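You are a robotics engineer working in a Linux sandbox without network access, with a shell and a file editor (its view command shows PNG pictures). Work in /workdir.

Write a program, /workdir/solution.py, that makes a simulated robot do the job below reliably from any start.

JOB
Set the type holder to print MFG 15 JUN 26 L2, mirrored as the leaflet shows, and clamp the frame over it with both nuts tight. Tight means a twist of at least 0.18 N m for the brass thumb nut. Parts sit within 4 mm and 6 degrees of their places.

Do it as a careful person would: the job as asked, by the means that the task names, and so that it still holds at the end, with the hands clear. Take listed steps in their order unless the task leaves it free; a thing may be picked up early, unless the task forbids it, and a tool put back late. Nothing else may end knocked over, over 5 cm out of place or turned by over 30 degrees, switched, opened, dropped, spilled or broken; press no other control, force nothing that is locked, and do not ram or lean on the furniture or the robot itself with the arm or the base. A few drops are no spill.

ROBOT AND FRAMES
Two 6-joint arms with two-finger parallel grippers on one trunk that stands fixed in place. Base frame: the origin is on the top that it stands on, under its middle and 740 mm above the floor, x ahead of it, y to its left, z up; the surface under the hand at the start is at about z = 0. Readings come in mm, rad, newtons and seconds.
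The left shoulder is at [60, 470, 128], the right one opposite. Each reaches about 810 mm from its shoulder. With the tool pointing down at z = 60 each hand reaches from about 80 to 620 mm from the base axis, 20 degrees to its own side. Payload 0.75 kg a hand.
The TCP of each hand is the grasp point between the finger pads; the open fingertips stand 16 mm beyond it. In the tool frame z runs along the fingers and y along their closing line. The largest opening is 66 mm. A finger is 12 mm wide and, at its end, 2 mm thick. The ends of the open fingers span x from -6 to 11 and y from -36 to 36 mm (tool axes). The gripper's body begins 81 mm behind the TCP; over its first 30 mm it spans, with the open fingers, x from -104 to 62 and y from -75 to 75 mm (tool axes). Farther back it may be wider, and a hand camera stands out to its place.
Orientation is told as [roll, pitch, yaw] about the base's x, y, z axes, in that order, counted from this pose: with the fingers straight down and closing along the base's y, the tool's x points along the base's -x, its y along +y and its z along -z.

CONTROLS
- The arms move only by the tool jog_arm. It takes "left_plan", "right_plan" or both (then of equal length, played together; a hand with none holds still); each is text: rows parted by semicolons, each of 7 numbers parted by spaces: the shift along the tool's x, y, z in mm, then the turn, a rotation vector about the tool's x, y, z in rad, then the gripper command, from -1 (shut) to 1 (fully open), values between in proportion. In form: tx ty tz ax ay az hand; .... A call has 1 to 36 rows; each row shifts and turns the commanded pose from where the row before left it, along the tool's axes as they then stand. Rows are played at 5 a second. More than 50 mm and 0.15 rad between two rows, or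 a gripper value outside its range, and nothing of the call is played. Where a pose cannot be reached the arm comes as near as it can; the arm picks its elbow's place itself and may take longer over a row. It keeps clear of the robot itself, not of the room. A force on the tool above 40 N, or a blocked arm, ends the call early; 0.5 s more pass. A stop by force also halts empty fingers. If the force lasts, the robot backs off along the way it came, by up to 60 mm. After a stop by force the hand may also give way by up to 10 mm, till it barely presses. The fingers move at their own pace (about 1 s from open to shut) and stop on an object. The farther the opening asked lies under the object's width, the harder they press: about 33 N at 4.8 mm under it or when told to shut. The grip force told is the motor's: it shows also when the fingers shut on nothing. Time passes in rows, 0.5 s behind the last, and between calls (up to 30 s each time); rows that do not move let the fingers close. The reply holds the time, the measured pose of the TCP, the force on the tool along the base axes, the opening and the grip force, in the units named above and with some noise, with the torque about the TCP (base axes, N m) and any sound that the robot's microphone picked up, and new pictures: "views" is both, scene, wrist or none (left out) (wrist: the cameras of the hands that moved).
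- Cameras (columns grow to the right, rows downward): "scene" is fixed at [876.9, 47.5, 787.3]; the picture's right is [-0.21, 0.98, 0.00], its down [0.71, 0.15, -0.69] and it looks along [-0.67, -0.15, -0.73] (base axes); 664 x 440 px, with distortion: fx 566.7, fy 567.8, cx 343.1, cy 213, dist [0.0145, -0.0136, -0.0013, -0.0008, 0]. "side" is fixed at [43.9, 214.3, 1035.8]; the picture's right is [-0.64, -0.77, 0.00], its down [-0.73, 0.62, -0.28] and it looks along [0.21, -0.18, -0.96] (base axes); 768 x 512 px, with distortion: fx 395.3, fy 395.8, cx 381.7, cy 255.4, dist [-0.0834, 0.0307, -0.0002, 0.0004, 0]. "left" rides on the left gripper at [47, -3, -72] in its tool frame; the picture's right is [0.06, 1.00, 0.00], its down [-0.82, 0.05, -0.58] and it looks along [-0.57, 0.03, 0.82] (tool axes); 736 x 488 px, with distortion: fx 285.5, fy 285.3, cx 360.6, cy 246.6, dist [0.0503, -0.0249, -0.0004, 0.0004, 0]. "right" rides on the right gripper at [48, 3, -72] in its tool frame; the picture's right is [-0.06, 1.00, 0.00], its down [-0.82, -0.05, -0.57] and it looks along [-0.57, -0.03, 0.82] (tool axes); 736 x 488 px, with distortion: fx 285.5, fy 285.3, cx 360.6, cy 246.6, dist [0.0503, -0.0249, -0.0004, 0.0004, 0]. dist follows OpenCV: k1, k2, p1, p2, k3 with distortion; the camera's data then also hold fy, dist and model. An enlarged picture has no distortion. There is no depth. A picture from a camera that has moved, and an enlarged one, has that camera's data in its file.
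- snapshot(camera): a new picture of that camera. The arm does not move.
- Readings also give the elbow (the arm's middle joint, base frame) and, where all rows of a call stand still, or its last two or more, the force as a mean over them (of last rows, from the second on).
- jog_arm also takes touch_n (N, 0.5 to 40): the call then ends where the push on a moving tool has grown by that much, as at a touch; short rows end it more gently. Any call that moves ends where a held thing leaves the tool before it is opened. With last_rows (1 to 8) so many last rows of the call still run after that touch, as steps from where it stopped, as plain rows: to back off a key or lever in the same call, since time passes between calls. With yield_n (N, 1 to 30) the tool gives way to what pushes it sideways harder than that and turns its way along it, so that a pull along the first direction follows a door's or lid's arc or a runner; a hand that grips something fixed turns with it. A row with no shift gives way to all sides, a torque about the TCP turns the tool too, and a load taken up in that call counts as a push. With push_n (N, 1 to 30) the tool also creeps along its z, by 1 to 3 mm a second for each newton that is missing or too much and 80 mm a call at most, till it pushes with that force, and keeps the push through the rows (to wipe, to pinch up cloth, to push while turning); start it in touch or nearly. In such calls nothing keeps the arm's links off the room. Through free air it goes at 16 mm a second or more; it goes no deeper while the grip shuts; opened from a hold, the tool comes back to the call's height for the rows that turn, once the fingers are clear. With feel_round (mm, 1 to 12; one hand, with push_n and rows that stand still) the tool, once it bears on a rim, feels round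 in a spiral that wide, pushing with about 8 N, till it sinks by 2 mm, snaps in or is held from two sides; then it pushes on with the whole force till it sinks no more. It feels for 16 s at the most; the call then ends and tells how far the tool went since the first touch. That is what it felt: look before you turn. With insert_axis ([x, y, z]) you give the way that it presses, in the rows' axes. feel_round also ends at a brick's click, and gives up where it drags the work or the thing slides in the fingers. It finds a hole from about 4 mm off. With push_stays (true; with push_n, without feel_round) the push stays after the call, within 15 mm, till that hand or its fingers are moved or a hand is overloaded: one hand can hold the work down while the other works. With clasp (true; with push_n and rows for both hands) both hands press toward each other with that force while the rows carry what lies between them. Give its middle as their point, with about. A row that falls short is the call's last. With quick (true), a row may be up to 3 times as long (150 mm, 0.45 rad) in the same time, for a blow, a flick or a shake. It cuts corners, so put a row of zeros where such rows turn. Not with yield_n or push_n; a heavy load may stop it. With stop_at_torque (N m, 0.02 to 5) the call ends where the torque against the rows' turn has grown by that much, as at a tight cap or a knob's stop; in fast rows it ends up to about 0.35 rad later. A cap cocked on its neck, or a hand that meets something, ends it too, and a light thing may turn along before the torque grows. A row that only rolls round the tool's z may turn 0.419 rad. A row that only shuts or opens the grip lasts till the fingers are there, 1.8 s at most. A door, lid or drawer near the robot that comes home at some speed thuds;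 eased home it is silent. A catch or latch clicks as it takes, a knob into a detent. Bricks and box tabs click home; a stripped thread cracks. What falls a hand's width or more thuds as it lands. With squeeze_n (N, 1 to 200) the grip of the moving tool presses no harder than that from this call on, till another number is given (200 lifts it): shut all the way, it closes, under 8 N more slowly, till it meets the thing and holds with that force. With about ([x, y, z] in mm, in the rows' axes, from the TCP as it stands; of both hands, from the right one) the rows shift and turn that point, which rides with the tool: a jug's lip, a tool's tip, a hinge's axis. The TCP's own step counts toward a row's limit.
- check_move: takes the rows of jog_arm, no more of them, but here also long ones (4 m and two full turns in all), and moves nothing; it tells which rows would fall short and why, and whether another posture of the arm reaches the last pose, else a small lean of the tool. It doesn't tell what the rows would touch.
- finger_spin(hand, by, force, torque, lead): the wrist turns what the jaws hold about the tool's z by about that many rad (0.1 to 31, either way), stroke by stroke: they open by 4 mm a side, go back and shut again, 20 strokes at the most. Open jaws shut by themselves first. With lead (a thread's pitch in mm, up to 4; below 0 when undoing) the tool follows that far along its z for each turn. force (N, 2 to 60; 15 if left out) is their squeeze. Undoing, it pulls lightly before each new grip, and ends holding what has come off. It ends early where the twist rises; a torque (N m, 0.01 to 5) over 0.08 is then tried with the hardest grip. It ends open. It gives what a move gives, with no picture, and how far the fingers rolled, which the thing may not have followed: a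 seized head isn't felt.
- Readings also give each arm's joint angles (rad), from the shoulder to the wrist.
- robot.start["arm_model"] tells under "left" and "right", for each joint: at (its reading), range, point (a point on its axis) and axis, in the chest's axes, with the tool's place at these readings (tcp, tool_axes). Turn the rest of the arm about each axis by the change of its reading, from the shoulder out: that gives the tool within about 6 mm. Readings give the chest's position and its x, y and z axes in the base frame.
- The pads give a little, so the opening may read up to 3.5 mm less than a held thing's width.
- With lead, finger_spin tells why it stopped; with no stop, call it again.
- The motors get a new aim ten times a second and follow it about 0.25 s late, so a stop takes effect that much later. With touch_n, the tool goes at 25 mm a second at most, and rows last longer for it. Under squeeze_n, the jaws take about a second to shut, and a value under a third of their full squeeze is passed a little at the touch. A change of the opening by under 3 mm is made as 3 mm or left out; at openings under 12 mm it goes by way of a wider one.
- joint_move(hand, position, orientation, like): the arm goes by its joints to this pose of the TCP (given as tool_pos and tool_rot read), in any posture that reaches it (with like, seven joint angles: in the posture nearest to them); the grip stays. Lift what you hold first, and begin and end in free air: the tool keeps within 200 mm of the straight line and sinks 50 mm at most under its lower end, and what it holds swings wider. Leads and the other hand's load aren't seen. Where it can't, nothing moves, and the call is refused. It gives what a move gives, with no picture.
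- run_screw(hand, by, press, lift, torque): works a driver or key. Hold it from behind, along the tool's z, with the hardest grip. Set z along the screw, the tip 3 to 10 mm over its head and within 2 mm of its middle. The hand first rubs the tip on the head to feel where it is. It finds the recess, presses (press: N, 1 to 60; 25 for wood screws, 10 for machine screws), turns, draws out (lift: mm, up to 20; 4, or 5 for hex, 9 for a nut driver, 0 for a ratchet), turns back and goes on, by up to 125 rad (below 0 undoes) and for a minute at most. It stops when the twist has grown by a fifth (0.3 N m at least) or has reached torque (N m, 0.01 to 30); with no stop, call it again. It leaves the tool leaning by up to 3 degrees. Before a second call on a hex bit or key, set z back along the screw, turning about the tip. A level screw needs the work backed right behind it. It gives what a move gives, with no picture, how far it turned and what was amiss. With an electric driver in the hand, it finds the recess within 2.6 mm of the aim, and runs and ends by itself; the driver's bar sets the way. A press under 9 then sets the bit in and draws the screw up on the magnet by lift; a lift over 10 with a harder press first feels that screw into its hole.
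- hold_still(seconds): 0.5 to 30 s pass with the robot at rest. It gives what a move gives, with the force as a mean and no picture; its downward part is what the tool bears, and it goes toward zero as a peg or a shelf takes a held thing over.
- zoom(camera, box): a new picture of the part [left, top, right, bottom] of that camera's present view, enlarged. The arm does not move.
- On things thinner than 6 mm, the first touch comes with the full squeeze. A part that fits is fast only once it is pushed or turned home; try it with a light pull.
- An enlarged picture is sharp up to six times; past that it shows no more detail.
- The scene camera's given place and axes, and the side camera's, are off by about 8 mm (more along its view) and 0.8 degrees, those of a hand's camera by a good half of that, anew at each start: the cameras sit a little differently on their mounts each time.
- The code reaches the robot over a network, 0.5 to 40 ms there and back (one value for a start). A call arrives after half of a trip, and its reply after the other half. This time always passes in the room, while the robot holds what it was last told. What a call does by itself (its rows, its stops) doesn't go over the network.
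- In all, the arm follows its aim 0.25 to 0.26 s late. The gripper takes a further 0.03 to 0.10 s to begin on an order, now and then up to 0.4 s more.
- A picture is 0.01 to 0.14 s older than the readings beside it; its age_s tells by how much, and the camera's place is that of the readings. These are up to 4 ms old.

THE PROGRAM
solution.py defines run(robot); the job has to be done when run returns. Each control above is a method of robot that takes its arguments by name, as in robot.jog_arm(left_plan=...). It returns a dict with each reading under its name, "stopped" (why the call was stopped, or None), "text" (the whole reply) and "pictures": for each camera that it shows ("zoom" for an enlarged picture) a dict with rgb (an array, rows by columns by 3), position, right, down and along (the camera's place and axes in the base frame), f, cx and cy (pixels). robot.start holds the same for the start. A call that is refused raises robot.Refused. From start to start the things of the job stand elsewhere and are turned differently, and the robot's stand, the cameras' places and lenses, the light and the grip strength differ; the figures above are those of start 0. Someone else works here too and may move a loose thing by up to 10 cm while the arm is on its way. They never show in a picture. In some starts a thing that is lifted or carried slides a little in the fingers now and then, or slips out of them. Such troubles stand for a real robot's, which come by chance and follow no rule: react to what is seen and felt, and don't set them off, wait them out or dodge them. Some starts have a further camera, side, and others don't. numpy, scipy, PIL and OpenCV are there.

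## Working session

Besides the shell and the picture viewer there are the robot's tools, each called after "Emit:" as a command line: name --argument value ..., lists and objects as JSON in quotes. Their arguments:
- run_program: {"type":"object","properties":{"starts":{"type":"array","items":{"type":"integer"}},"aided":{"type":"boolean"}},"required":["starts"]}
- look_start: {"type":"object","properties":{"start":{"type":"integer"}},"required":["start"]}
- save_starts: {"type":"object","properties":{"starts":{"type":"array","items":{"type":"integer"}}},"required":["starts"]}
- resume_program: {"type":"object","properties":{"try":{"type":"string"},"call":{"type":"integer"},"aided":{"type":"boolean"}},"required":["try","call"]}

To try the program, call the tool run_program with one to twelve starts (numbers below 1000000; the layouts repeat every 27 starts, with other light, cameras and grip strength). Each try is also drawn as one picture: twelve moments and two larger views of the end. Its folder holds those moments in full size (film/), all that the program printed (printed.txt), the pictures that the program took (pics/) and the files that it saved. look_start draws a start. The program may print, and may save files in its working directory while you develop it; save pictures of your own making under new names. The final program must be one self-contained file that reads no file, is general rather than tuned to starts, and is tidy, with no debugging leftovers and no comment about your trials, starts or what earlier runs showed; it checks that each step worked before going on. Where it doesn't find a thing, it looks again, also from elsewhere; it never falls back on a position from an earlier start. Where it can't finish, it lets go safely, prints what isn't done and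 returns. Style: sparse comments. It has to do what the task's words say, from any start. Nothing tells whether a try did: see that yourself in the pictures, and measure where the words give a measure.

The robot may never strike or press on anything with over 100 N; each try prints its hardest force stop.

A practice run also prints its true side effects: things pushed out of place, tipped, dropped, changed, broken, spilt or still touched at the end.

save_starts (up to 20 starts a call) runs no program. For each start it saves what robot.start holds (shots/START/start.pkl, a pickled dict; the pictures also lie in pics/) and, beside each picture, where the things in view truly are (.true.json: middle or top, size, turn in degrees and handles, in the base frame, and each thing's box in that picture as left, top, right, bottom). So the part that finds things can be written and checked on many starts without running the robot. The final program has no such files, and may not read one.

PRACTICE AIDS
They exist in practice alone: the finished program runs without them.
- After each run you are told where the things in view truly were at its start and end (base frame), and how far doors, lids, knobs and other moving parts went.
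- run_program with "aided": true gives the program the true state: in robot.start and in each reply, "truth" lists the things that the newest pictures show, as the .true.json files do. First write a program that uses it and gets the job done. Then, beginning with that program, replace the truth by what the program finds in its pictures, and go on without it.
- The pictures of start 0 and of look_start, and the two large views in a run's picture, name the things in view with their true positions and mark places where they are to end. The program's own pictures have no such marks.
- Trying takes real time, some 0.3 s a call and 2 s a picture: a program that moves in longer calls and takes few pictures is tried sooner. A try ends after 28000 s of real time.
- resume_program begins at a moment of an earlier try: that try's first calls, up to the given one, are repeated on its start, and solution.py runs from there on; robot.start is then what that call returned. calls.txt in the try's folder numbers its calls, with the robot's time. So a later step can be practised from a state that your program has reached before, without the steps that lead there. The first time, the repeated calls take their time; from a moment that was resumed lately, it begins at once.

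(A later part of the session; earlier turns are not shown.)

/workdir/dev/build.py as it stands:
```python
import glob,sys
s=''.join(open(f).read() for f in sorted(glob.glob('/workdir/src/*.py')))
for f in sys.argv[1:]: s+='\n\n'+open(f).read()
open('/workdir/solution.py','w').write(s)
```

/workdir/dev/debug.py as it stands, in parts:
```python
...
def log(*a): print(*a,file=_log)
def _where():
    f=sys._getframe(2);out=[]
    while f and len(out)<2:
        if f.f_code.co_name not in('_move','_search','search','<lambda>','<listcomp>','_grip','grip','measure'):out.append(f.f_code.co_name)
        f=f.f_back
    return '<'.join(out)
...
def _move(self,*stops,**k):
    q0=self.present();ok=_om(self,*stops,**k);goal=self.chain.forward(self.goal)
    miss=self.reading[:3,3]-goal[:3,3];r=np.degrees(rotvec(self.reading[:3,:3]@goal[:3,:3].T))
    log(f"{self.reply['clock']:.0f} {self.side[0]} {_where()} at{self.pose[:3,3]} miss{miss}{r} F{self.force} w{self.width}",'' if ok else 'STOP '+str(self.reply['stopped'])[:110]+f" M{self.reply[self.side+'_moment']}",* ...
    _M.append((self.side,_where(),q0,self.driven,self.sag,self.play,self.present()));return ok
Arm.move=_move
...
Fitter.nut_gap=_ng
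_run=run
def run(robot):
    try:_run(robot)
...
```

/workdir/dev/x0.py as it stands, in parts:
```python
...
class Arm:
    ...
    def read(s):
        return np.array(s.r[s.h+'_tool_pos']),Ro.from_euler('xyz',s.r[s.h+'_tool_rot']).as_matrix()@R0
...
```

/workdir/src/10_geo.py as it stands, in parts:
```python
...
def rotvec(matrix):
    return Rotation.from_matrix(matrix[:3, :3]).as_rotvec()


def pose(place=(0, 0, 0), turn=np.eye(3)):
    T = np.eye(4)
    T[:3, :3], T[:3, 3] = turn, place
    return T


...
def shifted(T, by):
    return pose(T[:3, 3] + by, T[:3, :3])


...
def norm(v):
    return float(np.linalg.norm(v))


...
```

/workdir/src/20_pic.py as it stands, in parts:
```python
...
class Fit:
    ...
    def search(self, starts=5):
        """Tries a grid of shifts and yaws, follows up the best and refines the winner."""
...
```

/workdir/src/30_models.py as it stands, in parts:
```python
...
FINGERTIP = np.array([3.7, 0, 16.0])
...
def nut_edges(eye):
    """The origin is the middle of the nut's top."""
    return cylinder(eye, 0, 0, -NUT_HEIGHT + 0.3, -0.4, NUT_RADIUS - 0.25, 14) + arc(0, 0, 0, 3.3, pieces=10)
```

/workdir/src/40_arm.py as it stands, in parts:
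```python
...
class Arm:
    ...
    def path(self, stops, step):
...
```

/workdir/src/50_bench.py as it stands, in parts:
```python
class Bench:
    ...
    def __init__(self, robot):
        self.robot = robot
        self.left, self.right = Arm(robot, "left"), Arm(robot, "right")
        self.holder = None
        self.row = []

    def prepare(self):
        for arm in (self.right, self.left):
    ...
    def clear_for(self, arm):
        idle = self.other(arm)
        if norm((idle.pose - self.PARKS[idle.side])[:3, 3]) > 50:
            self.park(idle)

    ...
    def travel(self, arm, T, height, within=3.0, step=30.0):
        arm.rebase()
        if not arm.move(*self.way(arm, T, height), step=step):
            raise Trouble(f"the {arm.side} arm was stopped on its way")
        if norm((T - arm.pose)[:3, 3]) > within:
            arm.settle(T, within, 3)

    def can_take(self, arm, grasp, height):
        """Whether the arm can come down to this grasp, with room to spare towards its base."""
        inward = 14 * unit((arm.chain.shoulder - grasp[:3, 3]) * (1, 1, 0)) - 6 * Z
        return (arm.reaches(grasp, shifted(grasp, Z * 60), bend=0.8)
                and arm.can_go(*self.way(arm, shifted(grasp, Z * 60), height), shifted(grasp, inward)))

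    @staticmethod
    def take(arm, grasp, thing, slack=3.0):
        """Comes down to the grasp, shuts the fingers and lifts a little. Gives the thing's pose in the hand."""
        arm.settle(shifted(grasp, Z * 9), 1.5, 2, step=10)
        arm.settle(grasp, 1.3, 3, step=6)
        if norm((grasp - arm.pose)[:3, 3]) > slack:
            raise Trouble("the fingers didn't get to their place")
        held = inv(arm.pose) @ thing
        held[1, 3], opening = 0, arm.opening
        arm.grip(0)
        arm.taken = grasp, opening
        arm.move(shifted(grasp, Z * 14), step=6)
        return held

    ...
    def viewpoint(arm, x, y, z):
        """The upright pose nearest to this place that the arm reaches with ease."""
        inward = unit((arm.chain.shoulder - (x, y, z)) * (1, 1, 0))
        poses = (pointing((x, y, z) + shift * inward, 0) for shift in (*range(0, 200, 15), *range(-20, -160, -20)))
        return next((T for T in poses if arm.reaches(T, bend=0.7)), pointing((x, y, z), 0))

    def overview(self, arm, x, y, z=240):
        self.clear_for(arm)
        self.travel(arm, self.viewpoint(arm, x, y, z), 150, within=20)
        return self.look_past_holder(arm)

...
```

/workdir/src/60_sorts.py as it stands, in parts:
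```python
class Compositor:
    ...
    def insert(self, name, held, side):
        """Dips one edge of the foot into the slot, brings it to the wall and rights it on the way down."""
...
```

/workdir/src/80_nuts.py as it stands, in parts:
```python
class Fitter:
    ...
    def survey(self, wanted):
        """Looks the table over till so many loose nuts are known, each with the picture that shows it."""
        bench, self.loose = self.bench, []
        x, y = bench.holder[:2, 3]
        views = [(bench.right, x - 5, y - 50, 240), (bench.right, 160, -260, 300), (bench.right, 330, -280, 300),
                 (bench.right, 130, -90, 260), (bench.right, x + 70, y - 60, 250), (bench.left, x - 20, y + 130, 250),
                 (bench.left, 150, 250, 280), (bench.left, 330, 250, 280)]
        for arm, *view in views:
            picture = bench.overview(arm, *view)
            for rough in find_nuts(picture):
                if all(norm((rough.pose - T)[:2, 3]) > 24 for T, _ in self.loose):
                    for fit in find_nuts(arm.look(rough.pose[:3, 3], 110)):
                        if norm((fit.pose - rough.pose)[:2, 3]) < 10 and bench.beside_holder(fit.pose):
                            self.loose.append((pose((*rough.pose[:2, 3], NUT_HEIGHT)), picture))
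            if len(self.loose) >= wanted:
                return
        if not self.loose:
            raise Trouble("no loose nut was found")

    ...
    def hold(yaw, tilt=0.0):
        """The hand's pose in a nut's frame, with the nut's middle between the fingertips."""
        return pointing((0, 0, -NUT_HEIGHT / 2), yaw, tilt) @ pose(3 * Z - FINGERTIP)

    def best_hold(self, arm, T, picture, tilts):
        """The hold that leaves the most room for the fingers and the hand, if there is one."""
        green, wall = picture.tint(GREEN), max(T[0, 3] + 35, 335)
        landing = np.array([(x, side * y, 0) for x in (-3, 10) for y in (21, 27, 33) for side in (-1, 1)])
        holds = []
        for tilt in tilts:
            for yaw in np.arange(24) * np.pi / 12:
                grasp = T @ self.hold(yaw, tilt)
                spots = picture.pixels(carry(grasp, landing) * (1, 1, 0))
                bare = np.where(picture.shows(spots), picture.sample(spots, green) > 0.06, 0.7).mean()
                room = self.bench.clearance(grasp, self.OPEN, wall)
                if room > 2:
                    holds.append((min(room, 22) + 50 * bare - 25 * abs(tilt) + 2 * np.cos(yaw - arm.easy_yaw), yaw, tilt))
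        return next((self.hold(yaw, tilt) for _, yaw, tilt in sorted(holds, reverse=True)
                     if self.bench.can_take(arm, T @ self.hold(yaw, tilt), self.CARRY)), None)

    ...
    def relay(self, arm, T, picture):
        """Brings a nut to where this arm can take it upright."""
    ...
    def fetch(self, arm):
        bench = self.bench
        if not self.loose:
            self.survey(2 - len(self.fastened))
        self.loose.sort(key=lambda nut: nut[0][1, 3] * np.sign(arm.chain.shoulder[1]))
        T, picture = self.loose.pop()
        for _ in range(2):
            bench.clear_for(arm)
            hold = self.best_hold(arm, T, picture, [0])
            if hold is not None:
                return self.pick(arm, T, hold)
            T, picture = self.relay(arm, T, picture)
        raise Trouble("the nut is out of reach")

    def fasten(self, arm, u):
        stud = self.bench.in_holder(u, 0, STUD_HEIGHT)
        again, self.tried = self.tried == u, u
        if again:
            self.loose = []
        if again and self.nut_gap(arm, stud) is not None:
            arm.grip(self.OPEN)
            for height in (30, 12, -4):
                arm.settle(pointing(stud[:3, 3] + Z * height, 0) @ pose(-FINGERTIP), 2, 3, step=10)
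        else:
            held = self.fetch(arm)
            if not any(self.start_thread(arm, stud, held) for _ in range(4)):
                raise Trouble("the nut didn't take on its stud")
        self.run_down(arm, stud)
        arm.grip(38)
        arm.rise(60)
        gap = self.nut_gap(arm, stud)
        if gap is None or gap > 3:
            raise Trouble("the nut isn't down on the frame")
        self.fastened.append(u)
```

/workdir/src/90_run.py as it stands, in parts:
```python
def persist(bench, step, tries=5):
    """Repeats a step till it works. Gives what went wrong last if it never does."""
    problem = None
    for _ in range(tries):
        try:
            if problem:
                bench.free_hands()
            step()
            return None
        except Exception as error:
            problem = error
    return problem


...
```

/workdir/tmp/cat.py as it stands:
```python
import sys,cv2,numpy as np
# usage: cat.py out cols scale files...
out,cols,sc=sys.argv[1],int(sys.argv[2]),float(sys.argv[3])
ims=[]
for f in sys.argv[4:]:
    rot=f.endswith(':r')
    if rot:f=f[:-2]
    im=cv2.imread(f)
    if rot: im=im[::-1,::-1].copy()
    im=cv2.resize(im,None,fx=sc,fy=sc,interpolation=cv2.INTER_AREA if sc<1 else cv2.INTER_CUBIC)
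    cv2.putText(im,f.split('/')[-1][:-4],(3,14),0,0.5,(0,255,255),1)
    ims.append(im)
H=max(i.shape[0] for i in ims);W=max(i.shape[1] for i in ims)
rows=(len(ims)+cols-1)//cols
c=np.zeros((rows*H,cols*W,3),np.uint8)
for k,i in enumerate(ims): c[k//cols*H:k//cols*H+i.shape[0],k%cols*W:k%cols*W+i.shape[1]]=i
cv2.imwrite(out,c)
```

View /workdir/runs/026_start1/film.png

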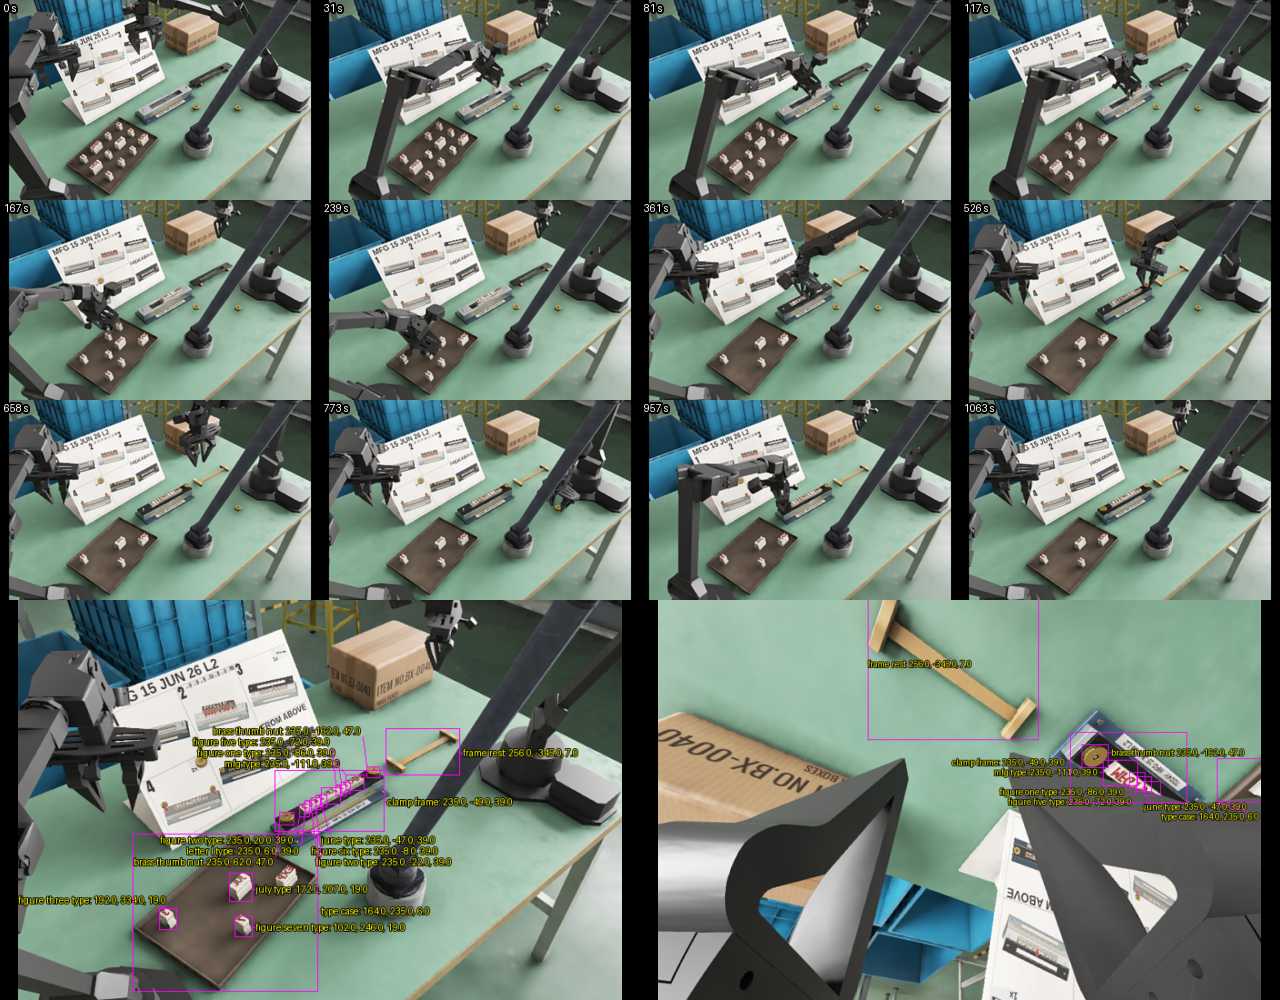

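```bash
cd /workdir; sed -n 325,334p runs/026_start6/log.txt | cut -c1-170; sed -n 346,362p runs/026_start6/log.txt | cut -c1-170;  sed -n 455,462p runs/026_start6/log.txt | cut -c1-170; grep -n "fit" runs/026_start6/log.txt | sed -n '/^47[0-9]/,/^49/p' | cut -c1-150 | head; python3 tmp/cat.py tmp/a.png 3 0.6 runs/026_start5/ov/{014,120}.jpg runs/026_start6/ov/{132,133,143,144}.jpg
```

```text
   fit103 find_nuts<survey s0.70 n28 d[-1.3 -0.6 -0.1][-0. -0. -0.] e[0.5 1.  3.4] H:[ 353.9 -135.9  -25.1] [-0.  -0.  89.5]
   fit104 find_nuts<survey s0.42 n17 d[-2.8  0.9 -3. ][-0.  0. -0.] e[1.8 0.8 3.2] H:[338.   15.3 -28. ] [-0.   0.  89.5]
   fit105 find_nuts<survey s0.90 n36 d[-0.7 -0.2 -1.5][-0. -0.  0.] e[0.7 1.5 2.9] H:[ 73.5 -95.  -26.5] [-0.  -0.  89.5]
   fit106 find_nuts<survey s0.66 n56 d[-0.6 -1.6 -3.9][-0.  -0.1  0. ] e[0.2 0.4 1.5] H:[ 355.  -134.8  -28.9] [ 0.  -0.1 89.5]
   fit107 find_nuts<survey s0.74 n67 d[-0.5 -1.  -1.1][ 0.  -0.1 -0. ] e[0.2 0.5 1. ] H:[ 73.4 -94.7 -26.1] [ 0.1 -0.  89.5]
391 r travel<pick at[ 158.3 -346.6   90. ] miss[-0.4  2.3  1.5][ 0.6  0.3 -0. ] F[-1.8  2.   3.3] w44.3 
   fit108 find_nuts<pick s0.71 n50 d[-1.  -1.4 -1.7][ 0.  0. -0.] e[0.2 0.2 0.7] H:[ 352.  -138.7  -26.7] [ 0.   0.  89.5]
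392 r settle<pick at[ 158.1 -344.9   38.7] miss[ 2.2  2.2 -2.1][-0.3 -0.   0.1] F[ 1.4 -1.5  4.7] w44.3 
393 r settle<pick at[ 155.1 -346.7   40. ] miss[-0.8  0.4 -0.8][ 0.2  0.1 -0.3] F[ 2.4  4.8 -2. ] w44.3 
   fit109 pick<fetch s0.66 n69 d[ 0.3 -0.5  0.4][ 0.1 -0.   0. ] e[0.1 0.1 0.3] H:[ 352.6 -138.3  -26.3] [ 0.1  0.  89.5]
## fasten 112.0
409 r travel<nut_gap at[ 256.7 -111.1  120.8] miss[ 1.3 -2.2 -4.2][-0.8  0.3  0.3] F[-3.2 -7.  -1.5] w36.0 
   fit110 sight_holder<nut_gap s0.75 n301 d[-0.2 -2.3 -0.4][ 0.4  0.1 -0.4] e[0.3 0.4 0.6] 
   fit111 find_nuts<nut_gap s0.21 n9 d[ 2.8 -2.1  4.9][-0. -0. -0.] e[2.1 1.  2.7] H:[156.5  43.3  23.9] [ 0.  -0.  89.5]
gap None
412 r travel<overview at[285.6 -44.5 237.2] miss[ 1.3  2.4 -2.8][-0.4  0.2  0.2] F[ -5.5 -11.8  -5.9] w36.0 
   fit112 find_nuts<survey s0.41 n17 d[-4.9  2.8 -6. ][-0.  0. -0.] e[0.9 2.2 2.4] H:[335.5  18.5 -31. ] [-0.   0.  89.5]
415 r travel<overview at[ 160.1 -261.5  299.4] miss[ 0.1 -1.5 -0.6][ 0.8 -0.6 -0.1] F[3.7 4.8 4.4] w36.0 
   fit113 find_nuts<survey s0.60 n24 d[-1.  -0.4 -0.2][-0. -0.  0.] e[0.5 1.  3.4] H:[ 353.6 -136.4  -25.2] [ 0.  -0.  89.5]
   fit114 find_nuts<survey s0.35 n11 d[-4.  -0.1 -3.4][-0.  0. -0.] e[1.8 1.1 3.3] H:[337.5  13.7 -28.4] [-0.   0.  89.5]
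   fit115 find_nuts<survey s0.93 n37 d[-0.6 -0.  -1.7][-0. -0.  0.] e[0.7 1.5 2.9] H:[ 74.1 -96.4 -26.7] [-0.  -0.  89.5]
   fit116 find_nuts<survey s0.62 n54 d[-0.7 -1.4 -3.5][-0.  -0.1  0. ] e[0.2 0.4 1.3] H:[ 354.7 -135.5  -28.5] [ 0.1 -0.1 89.5]
   fit117 find_nuts<survey s0.73 n66 d[-1.1 -2.6  1.6][ 0. -0. -0.] e[0.3 0.6 1.1] H:[ 75.7 -96.9 -23.4] [ 0.1 -0.  89.5]
418 r travel<park at[ 249.3 -337.   239.7] miss[-0.7  3.  -0.3][ 0.4  0.4 -0.3] F[-0.1  1.5  3.4] w36.0 
421 r travel<overview at[ 151.1 -237.7  242.2] miss[ 1.1 -2.7  2.2][-0.3 -0.3  0. ] F[ 0.  -6.8 -3.9] w36.0 
424 r travel<pick at[ 157.4 -347.5   87.6] miss[-0.5 -1.7  0.1][ 0.5  0.1 -0.4] F[-1.2  1.1  2.2] w43.9 
   fit118 find_nuts<pick s0.85 n58 d[-0.8 -0.9 -3.6][ 0.1 -0.   0. ] e[0.1 0.2 0.8] H:[ 350.7 -141.   -28.6] [ 0.1  0.1 89.5]
675 l settle<travel at[188.2 -71.2  74.7] miss[ -1.8   1.6 -13.8][ 1.2  0.3 -0.2] F[  5.5 -20.5   1.5] w43.9 
676 l settle<travel at[187.9 -71.7  88.5] miss[-2.1  1.1 -0. ][ 0.3  0.2 -0.1] F[ 1.2 -4.1 -3.8] w43.9 
   fit131 find_nuts<pick s0.83 n58 d[-0.5 -0.9 -0.6][0.1 0.  0. ] e[0.2 0.1 0.7] H:[ 73.1 -88.2 -25.6] [ 0.   0.1 89.5]
677 l settle<pick at[199.9 -75.   45.6] miss[ 1.7 -3.2  3.6][-0.4 -0.2  0. ] F[ 1.1 -3.1  2.8] w43.9 
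678 l settle<pick at[199.3 -72.4  41.3] miss[ 1.1 -0.6 -0.7][ 0.1 -0.1  0. ] F[  3.3 -14.8  -0.8] w43.9 
   fit132 pick<fetch s0.74 n77 d[-1.4 -1.  -0.4][0.1 0.  0. ] e[0.2 0.1 0.3] H:[ 74.  -89.6 -26. ] [ 0.1  0.1 89.5]
680 l settle<take at[197.3 -73.7  27.5] miss[ 0.5 -1.   1. ][-0.2 -0.2  0. ] F[ 0.9 -2.3  3.1] w43.9 
681 l settle<take at[195.4 -72.9  16.1] miss[-1.4 -0.2 -1.4][ 0.1  0.4 -0.1] F[-2.   8.9  3.5] w43.7 
475:   fit134 sight_holder<nut_gap s0.93 n382 d[1.2 2.5 0.2][-0.2  0.5  0. ] e[0.3 0.4 0.5] 
479:   fit135 find_nuts<survey s0.51 n21 d[-2.4  3.2 -6.3][0. 0. 0.] e[0.7 2.2 2.4] H:[336.7  19.1 -31.3] [ 0.   0.  89.5]
480:   fit136 find_nuts<survey s0.14 n5 d[5.9 0.4 3.7][ 0. -0. -0.] e[1.3 1.8 2.9] H:[217.8  74.  -21.3] [ 0.  -0.  89.5]
481:   fit137 find_nuts<survey s0.44 n11 d[3.  1.8 0.5][ 0. -0.  0.] e[1.3 1.4 3.2] H:[164.6  72.1 -24.5] [ 0.  -0.  89.5]
483:   fit138 find_nuts<survey s0.93 n37 d[-0.8 -1.9 -1.3][-0. -0.  0.] e[0.3 1.3 3. ] H:[ 110.9 -147.1  -26.3] [-0.  -0.  89.5]
484:   fit139 find_nuts<survey s0.65 n59 d[-0.4  0.5 -5.9][ 0.  0. -0.] e[0.1 0.5 1.2] H:[ 108.1 -146.5  -30.9] [ 0.   0.  89.5]
488:   fit140 find_nuts<pick s0.87 n61 d[-1.1 -1.8 -1.3][0. 0. 0.] e[0.1 0.2 0.6] H:[ 109.9 -145.4  -26.3] [-0.   0.  89.5]
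491:   fit141 pick<relay s0.75 n78 d[1.5 0.7 0.3][ 0.1  0.1 -0. ] e[0.1 0.1 0.3] H:[ 109.2 -143.9  -25.9] [ 0.   0.1 89.5]
```

View /workdir/tmp/a.png

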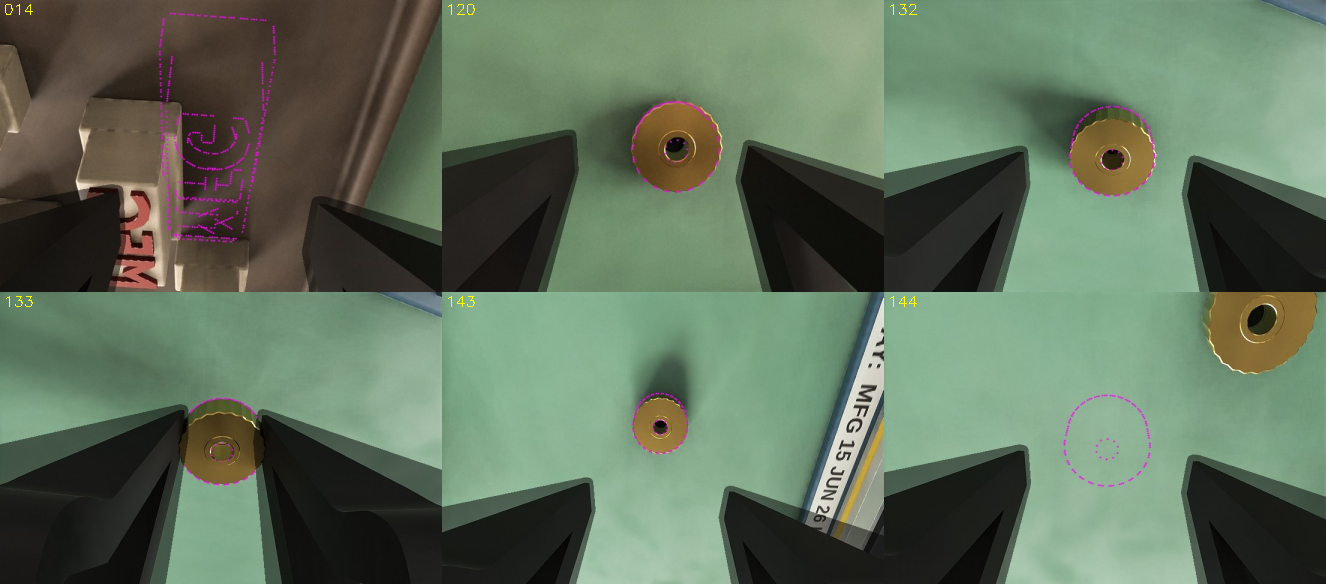

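```bash
cd /workdir; grep -h "find_nuts<nut_gap" runs/026_*/log.txt | grep -v "s0.[0-4]" | cut -c1-140; python3 - <<'E'
import cv2,subprocess,re
fs=[]
for r in('026_start1','026_start5','026_start6'):
    for l in open(f'/workdir/runs/{r}/log.txt'):
        m=re.search(r'fit(\d+) find_nuts<nut_gap s0.[5-9]',l)
        if m: fs.append(f'/workdir/runs/{r}/ov/{int(m[1]):03d}.jpg')
ims=[cv2.resize(cv2.imread(f)[124:364,218:518],None,fx=1.45,fy=1.45,interpolation=cv2.INTER_CUBIC) for f in fs[:6]]
import numpy as np
cv2.imwrite('/workdir/tmp/a.png',np.vstack([np.hstack(ims[:3]),np.hstack(ims[3:6])]))
E
```

```text
   fit108 find_nuts<nut_gap s0.61 n63 d[ 1.3 -1.3 -4.2][-0.   0.1 -0. ] e[0.3 0.1 0.5] H:[111.6   1.5  14.8] [-0.1  0.  89.6]
   fit129 find_nuts<nut_gap s0.60 n63 d[ 1.2 -1.4 -3.7][0.  0.1 0. ] e[0.3 0.1 0.5] H:[-112.     0.5   15.3] [-0.   0.1 89.6]
   fit118 find_nuts<nut_gap s0.60 n64 d[ 1.4 -1.4 -5.7][ 0. -0. -0.] e[0.3 0.1 0.5] H:[112.    2.1  13.3] [ 0.   0.  90.2]
   fit139 find_nuts<nut_gap s0.60 n63 d[ 0.7 -1.4 -3.7][-0.  0. -0.] e[0.3 0.1 0.4] H:[-112.2    1.6   15.3] [-0.   0.  90.2]
   fit130 find_nuts<nut_gap s0.61 n65 d[ 0.7 -1.3 -3.6][-0.1  0.  -0. ] e[0.3 0.1 0.5] H:[111.9   1.2  15.4] [-0.1 -0.  89.5]
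   fit159 find_nuts<nut_gap s0.63 n63 d[ 1.8 -1.1 -4.5][-0.  0.  0.] e[0.3 0.1 0.5] H:[-112.4    1.6   14.5] [-0.1  0.  89.5]
```

View /workdir/tmp/a.png

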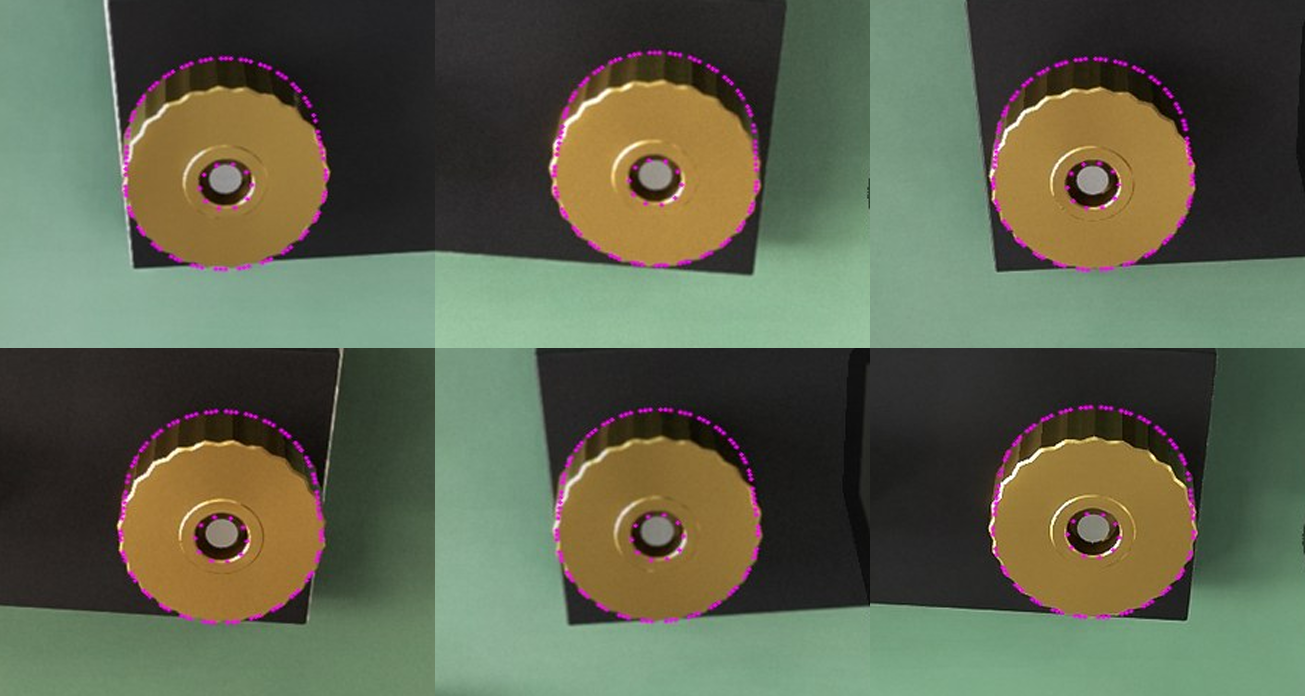

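```bash
cd /workdir; cat > dev/sub.py <<'E'
def sub(p,*pairs):
    s=open(p).read()
    for a,b in pairs:
        assert a in s,(p,a)
        s=s.replace(a,b)
    open(p,'w').write(s)
E
python3 - <<'E'
import sys;sys.path.insert(0,'dev')
from sub import sub
sub('src/30_models.py',("NUT_RADIUS - 0.25, 14","NUT_RADIUS - 0.38, 14"))
sub('src/50_bench.py',
("def take(arm, grasp, thing, slack=3.0):","def take(arm, grasp, thing):"),
("        if norm((grasp - arm.pose)[:3, 3]) > slack:\n","        if norm((grasp - arm.pose)[:3, 3] / (3, 3, 5)) > 1:\n"),
('''    def can_take(self, arm, grasp, height):''','''    def can_take(self, arm, grasp, height, bend=0.8):'''),
("shifted(grasp, Z * 60), bend=0.8)","shifted(grasp, Z * 60), bend=bend)"),
('''        self.travel(arm, self.viewpoint(arm, x, y, z), 150, within=20)
''','''        x, y = (x, y) + self.rng.uniform(-20, 20, 2) * (self.setbacks > 0)
        self.travel(arm, self.viewpoint(arm, x, y, z), 150, within=20)
'''),
('''        self.row = []
''','''        self.row = []
        self.rng, self.setbacks = np.random.default_rng(0), 0
'''))
sub('src/90_run.py',("    for _ in range(tries):","    for bench.setbacks in range(tries):"),("tries=5","tries=6"))
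sub('dev/debug.py',("tries=5","tries=6"),
("_run=run\n",'''for _c in (Compositor,Framer,Fitter):
    def _w(o):
        def check_held(s,*a):
            h=o(s,*a);log('   held',h[:3,3],np.degrees(rotvec(h[:3,:3]@a[-1][:3,:3].T)));return h
        return check_held
    _c.check_held=_w(_c.check_held)
_run=run
'''),
("    _M.append(","    if not ok and 'torque' not in str(self.reply['stopped']): print(f\"{self.reply['clock']:.0f} {_where()} {str(self.reply['stopped']).split(':')[-1][:40] if 'left the' not in str(self.reply['stopped']) else 'SLIP'} {self.pose[:3,3].round()}\")\n    _M.append("))
sub('src/80_nuts.py',
('''        views = [(bench.right, x - 5, y - 50, 240), (bench.right, 160, -260, 300), (bench.right, 330, -280, 300),
                 (bench.right, 130, -90, 260), (bench.right, x + 70, y - 60, 250), (bench.left, x - 20, y + 130, 250),
                 (bench.left, 150, 250, 280), (bench.left, 330, 250, 280)]
''','''        views = [(bench.right, x - 5, y - 50, 240), (bench.right, 210, -280, 300), (bench.right, 70, -220, 270),
                 (bench.right, 370, -280, 280), (bench.right, 130, -90, 260), (bench.right, x + 70, y - 60, 250),
                 (bench.left, x - 20, y + 130, 250), (bench.left, 80, 200, 270), (bench.left, 330, 250, 280)]
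'''),
("pose(3 * Z - FINGERTIP)","pose((3 - 6 * abs(tilt)) * Z - FINGERTIP)"),
("    def best_hold(self, arm, T, picture, tilts):","    def best_hold(self, arm, T, picture, tilts, bend=0.8):"),
("T @ self.hold(yaw, tilt), self.CARRY)), None)","T @ self.hold(yaw, tilt), self.CARRY, bend)), None)"),
('''        for _ in range(2):
            bench.clear_for(arm)
            hold = self.best_hold(arm, T, picture, [0])
''','''        for bend in (0.98, 0.8):
            bench.clear_for(arm)
            hold = self.best_hold(arm, T, picture, [0], bend)
'''),
("            T, picture = self.relay(arm, T, picture)\n","            if bend > 0.8:\n                T, picture = self.relay(arm, T, picture)\n"),
("gap > 3:","gap > 4:"))
E
python3 dev/build.py dev/debug.py
```

```text
(no output)
```

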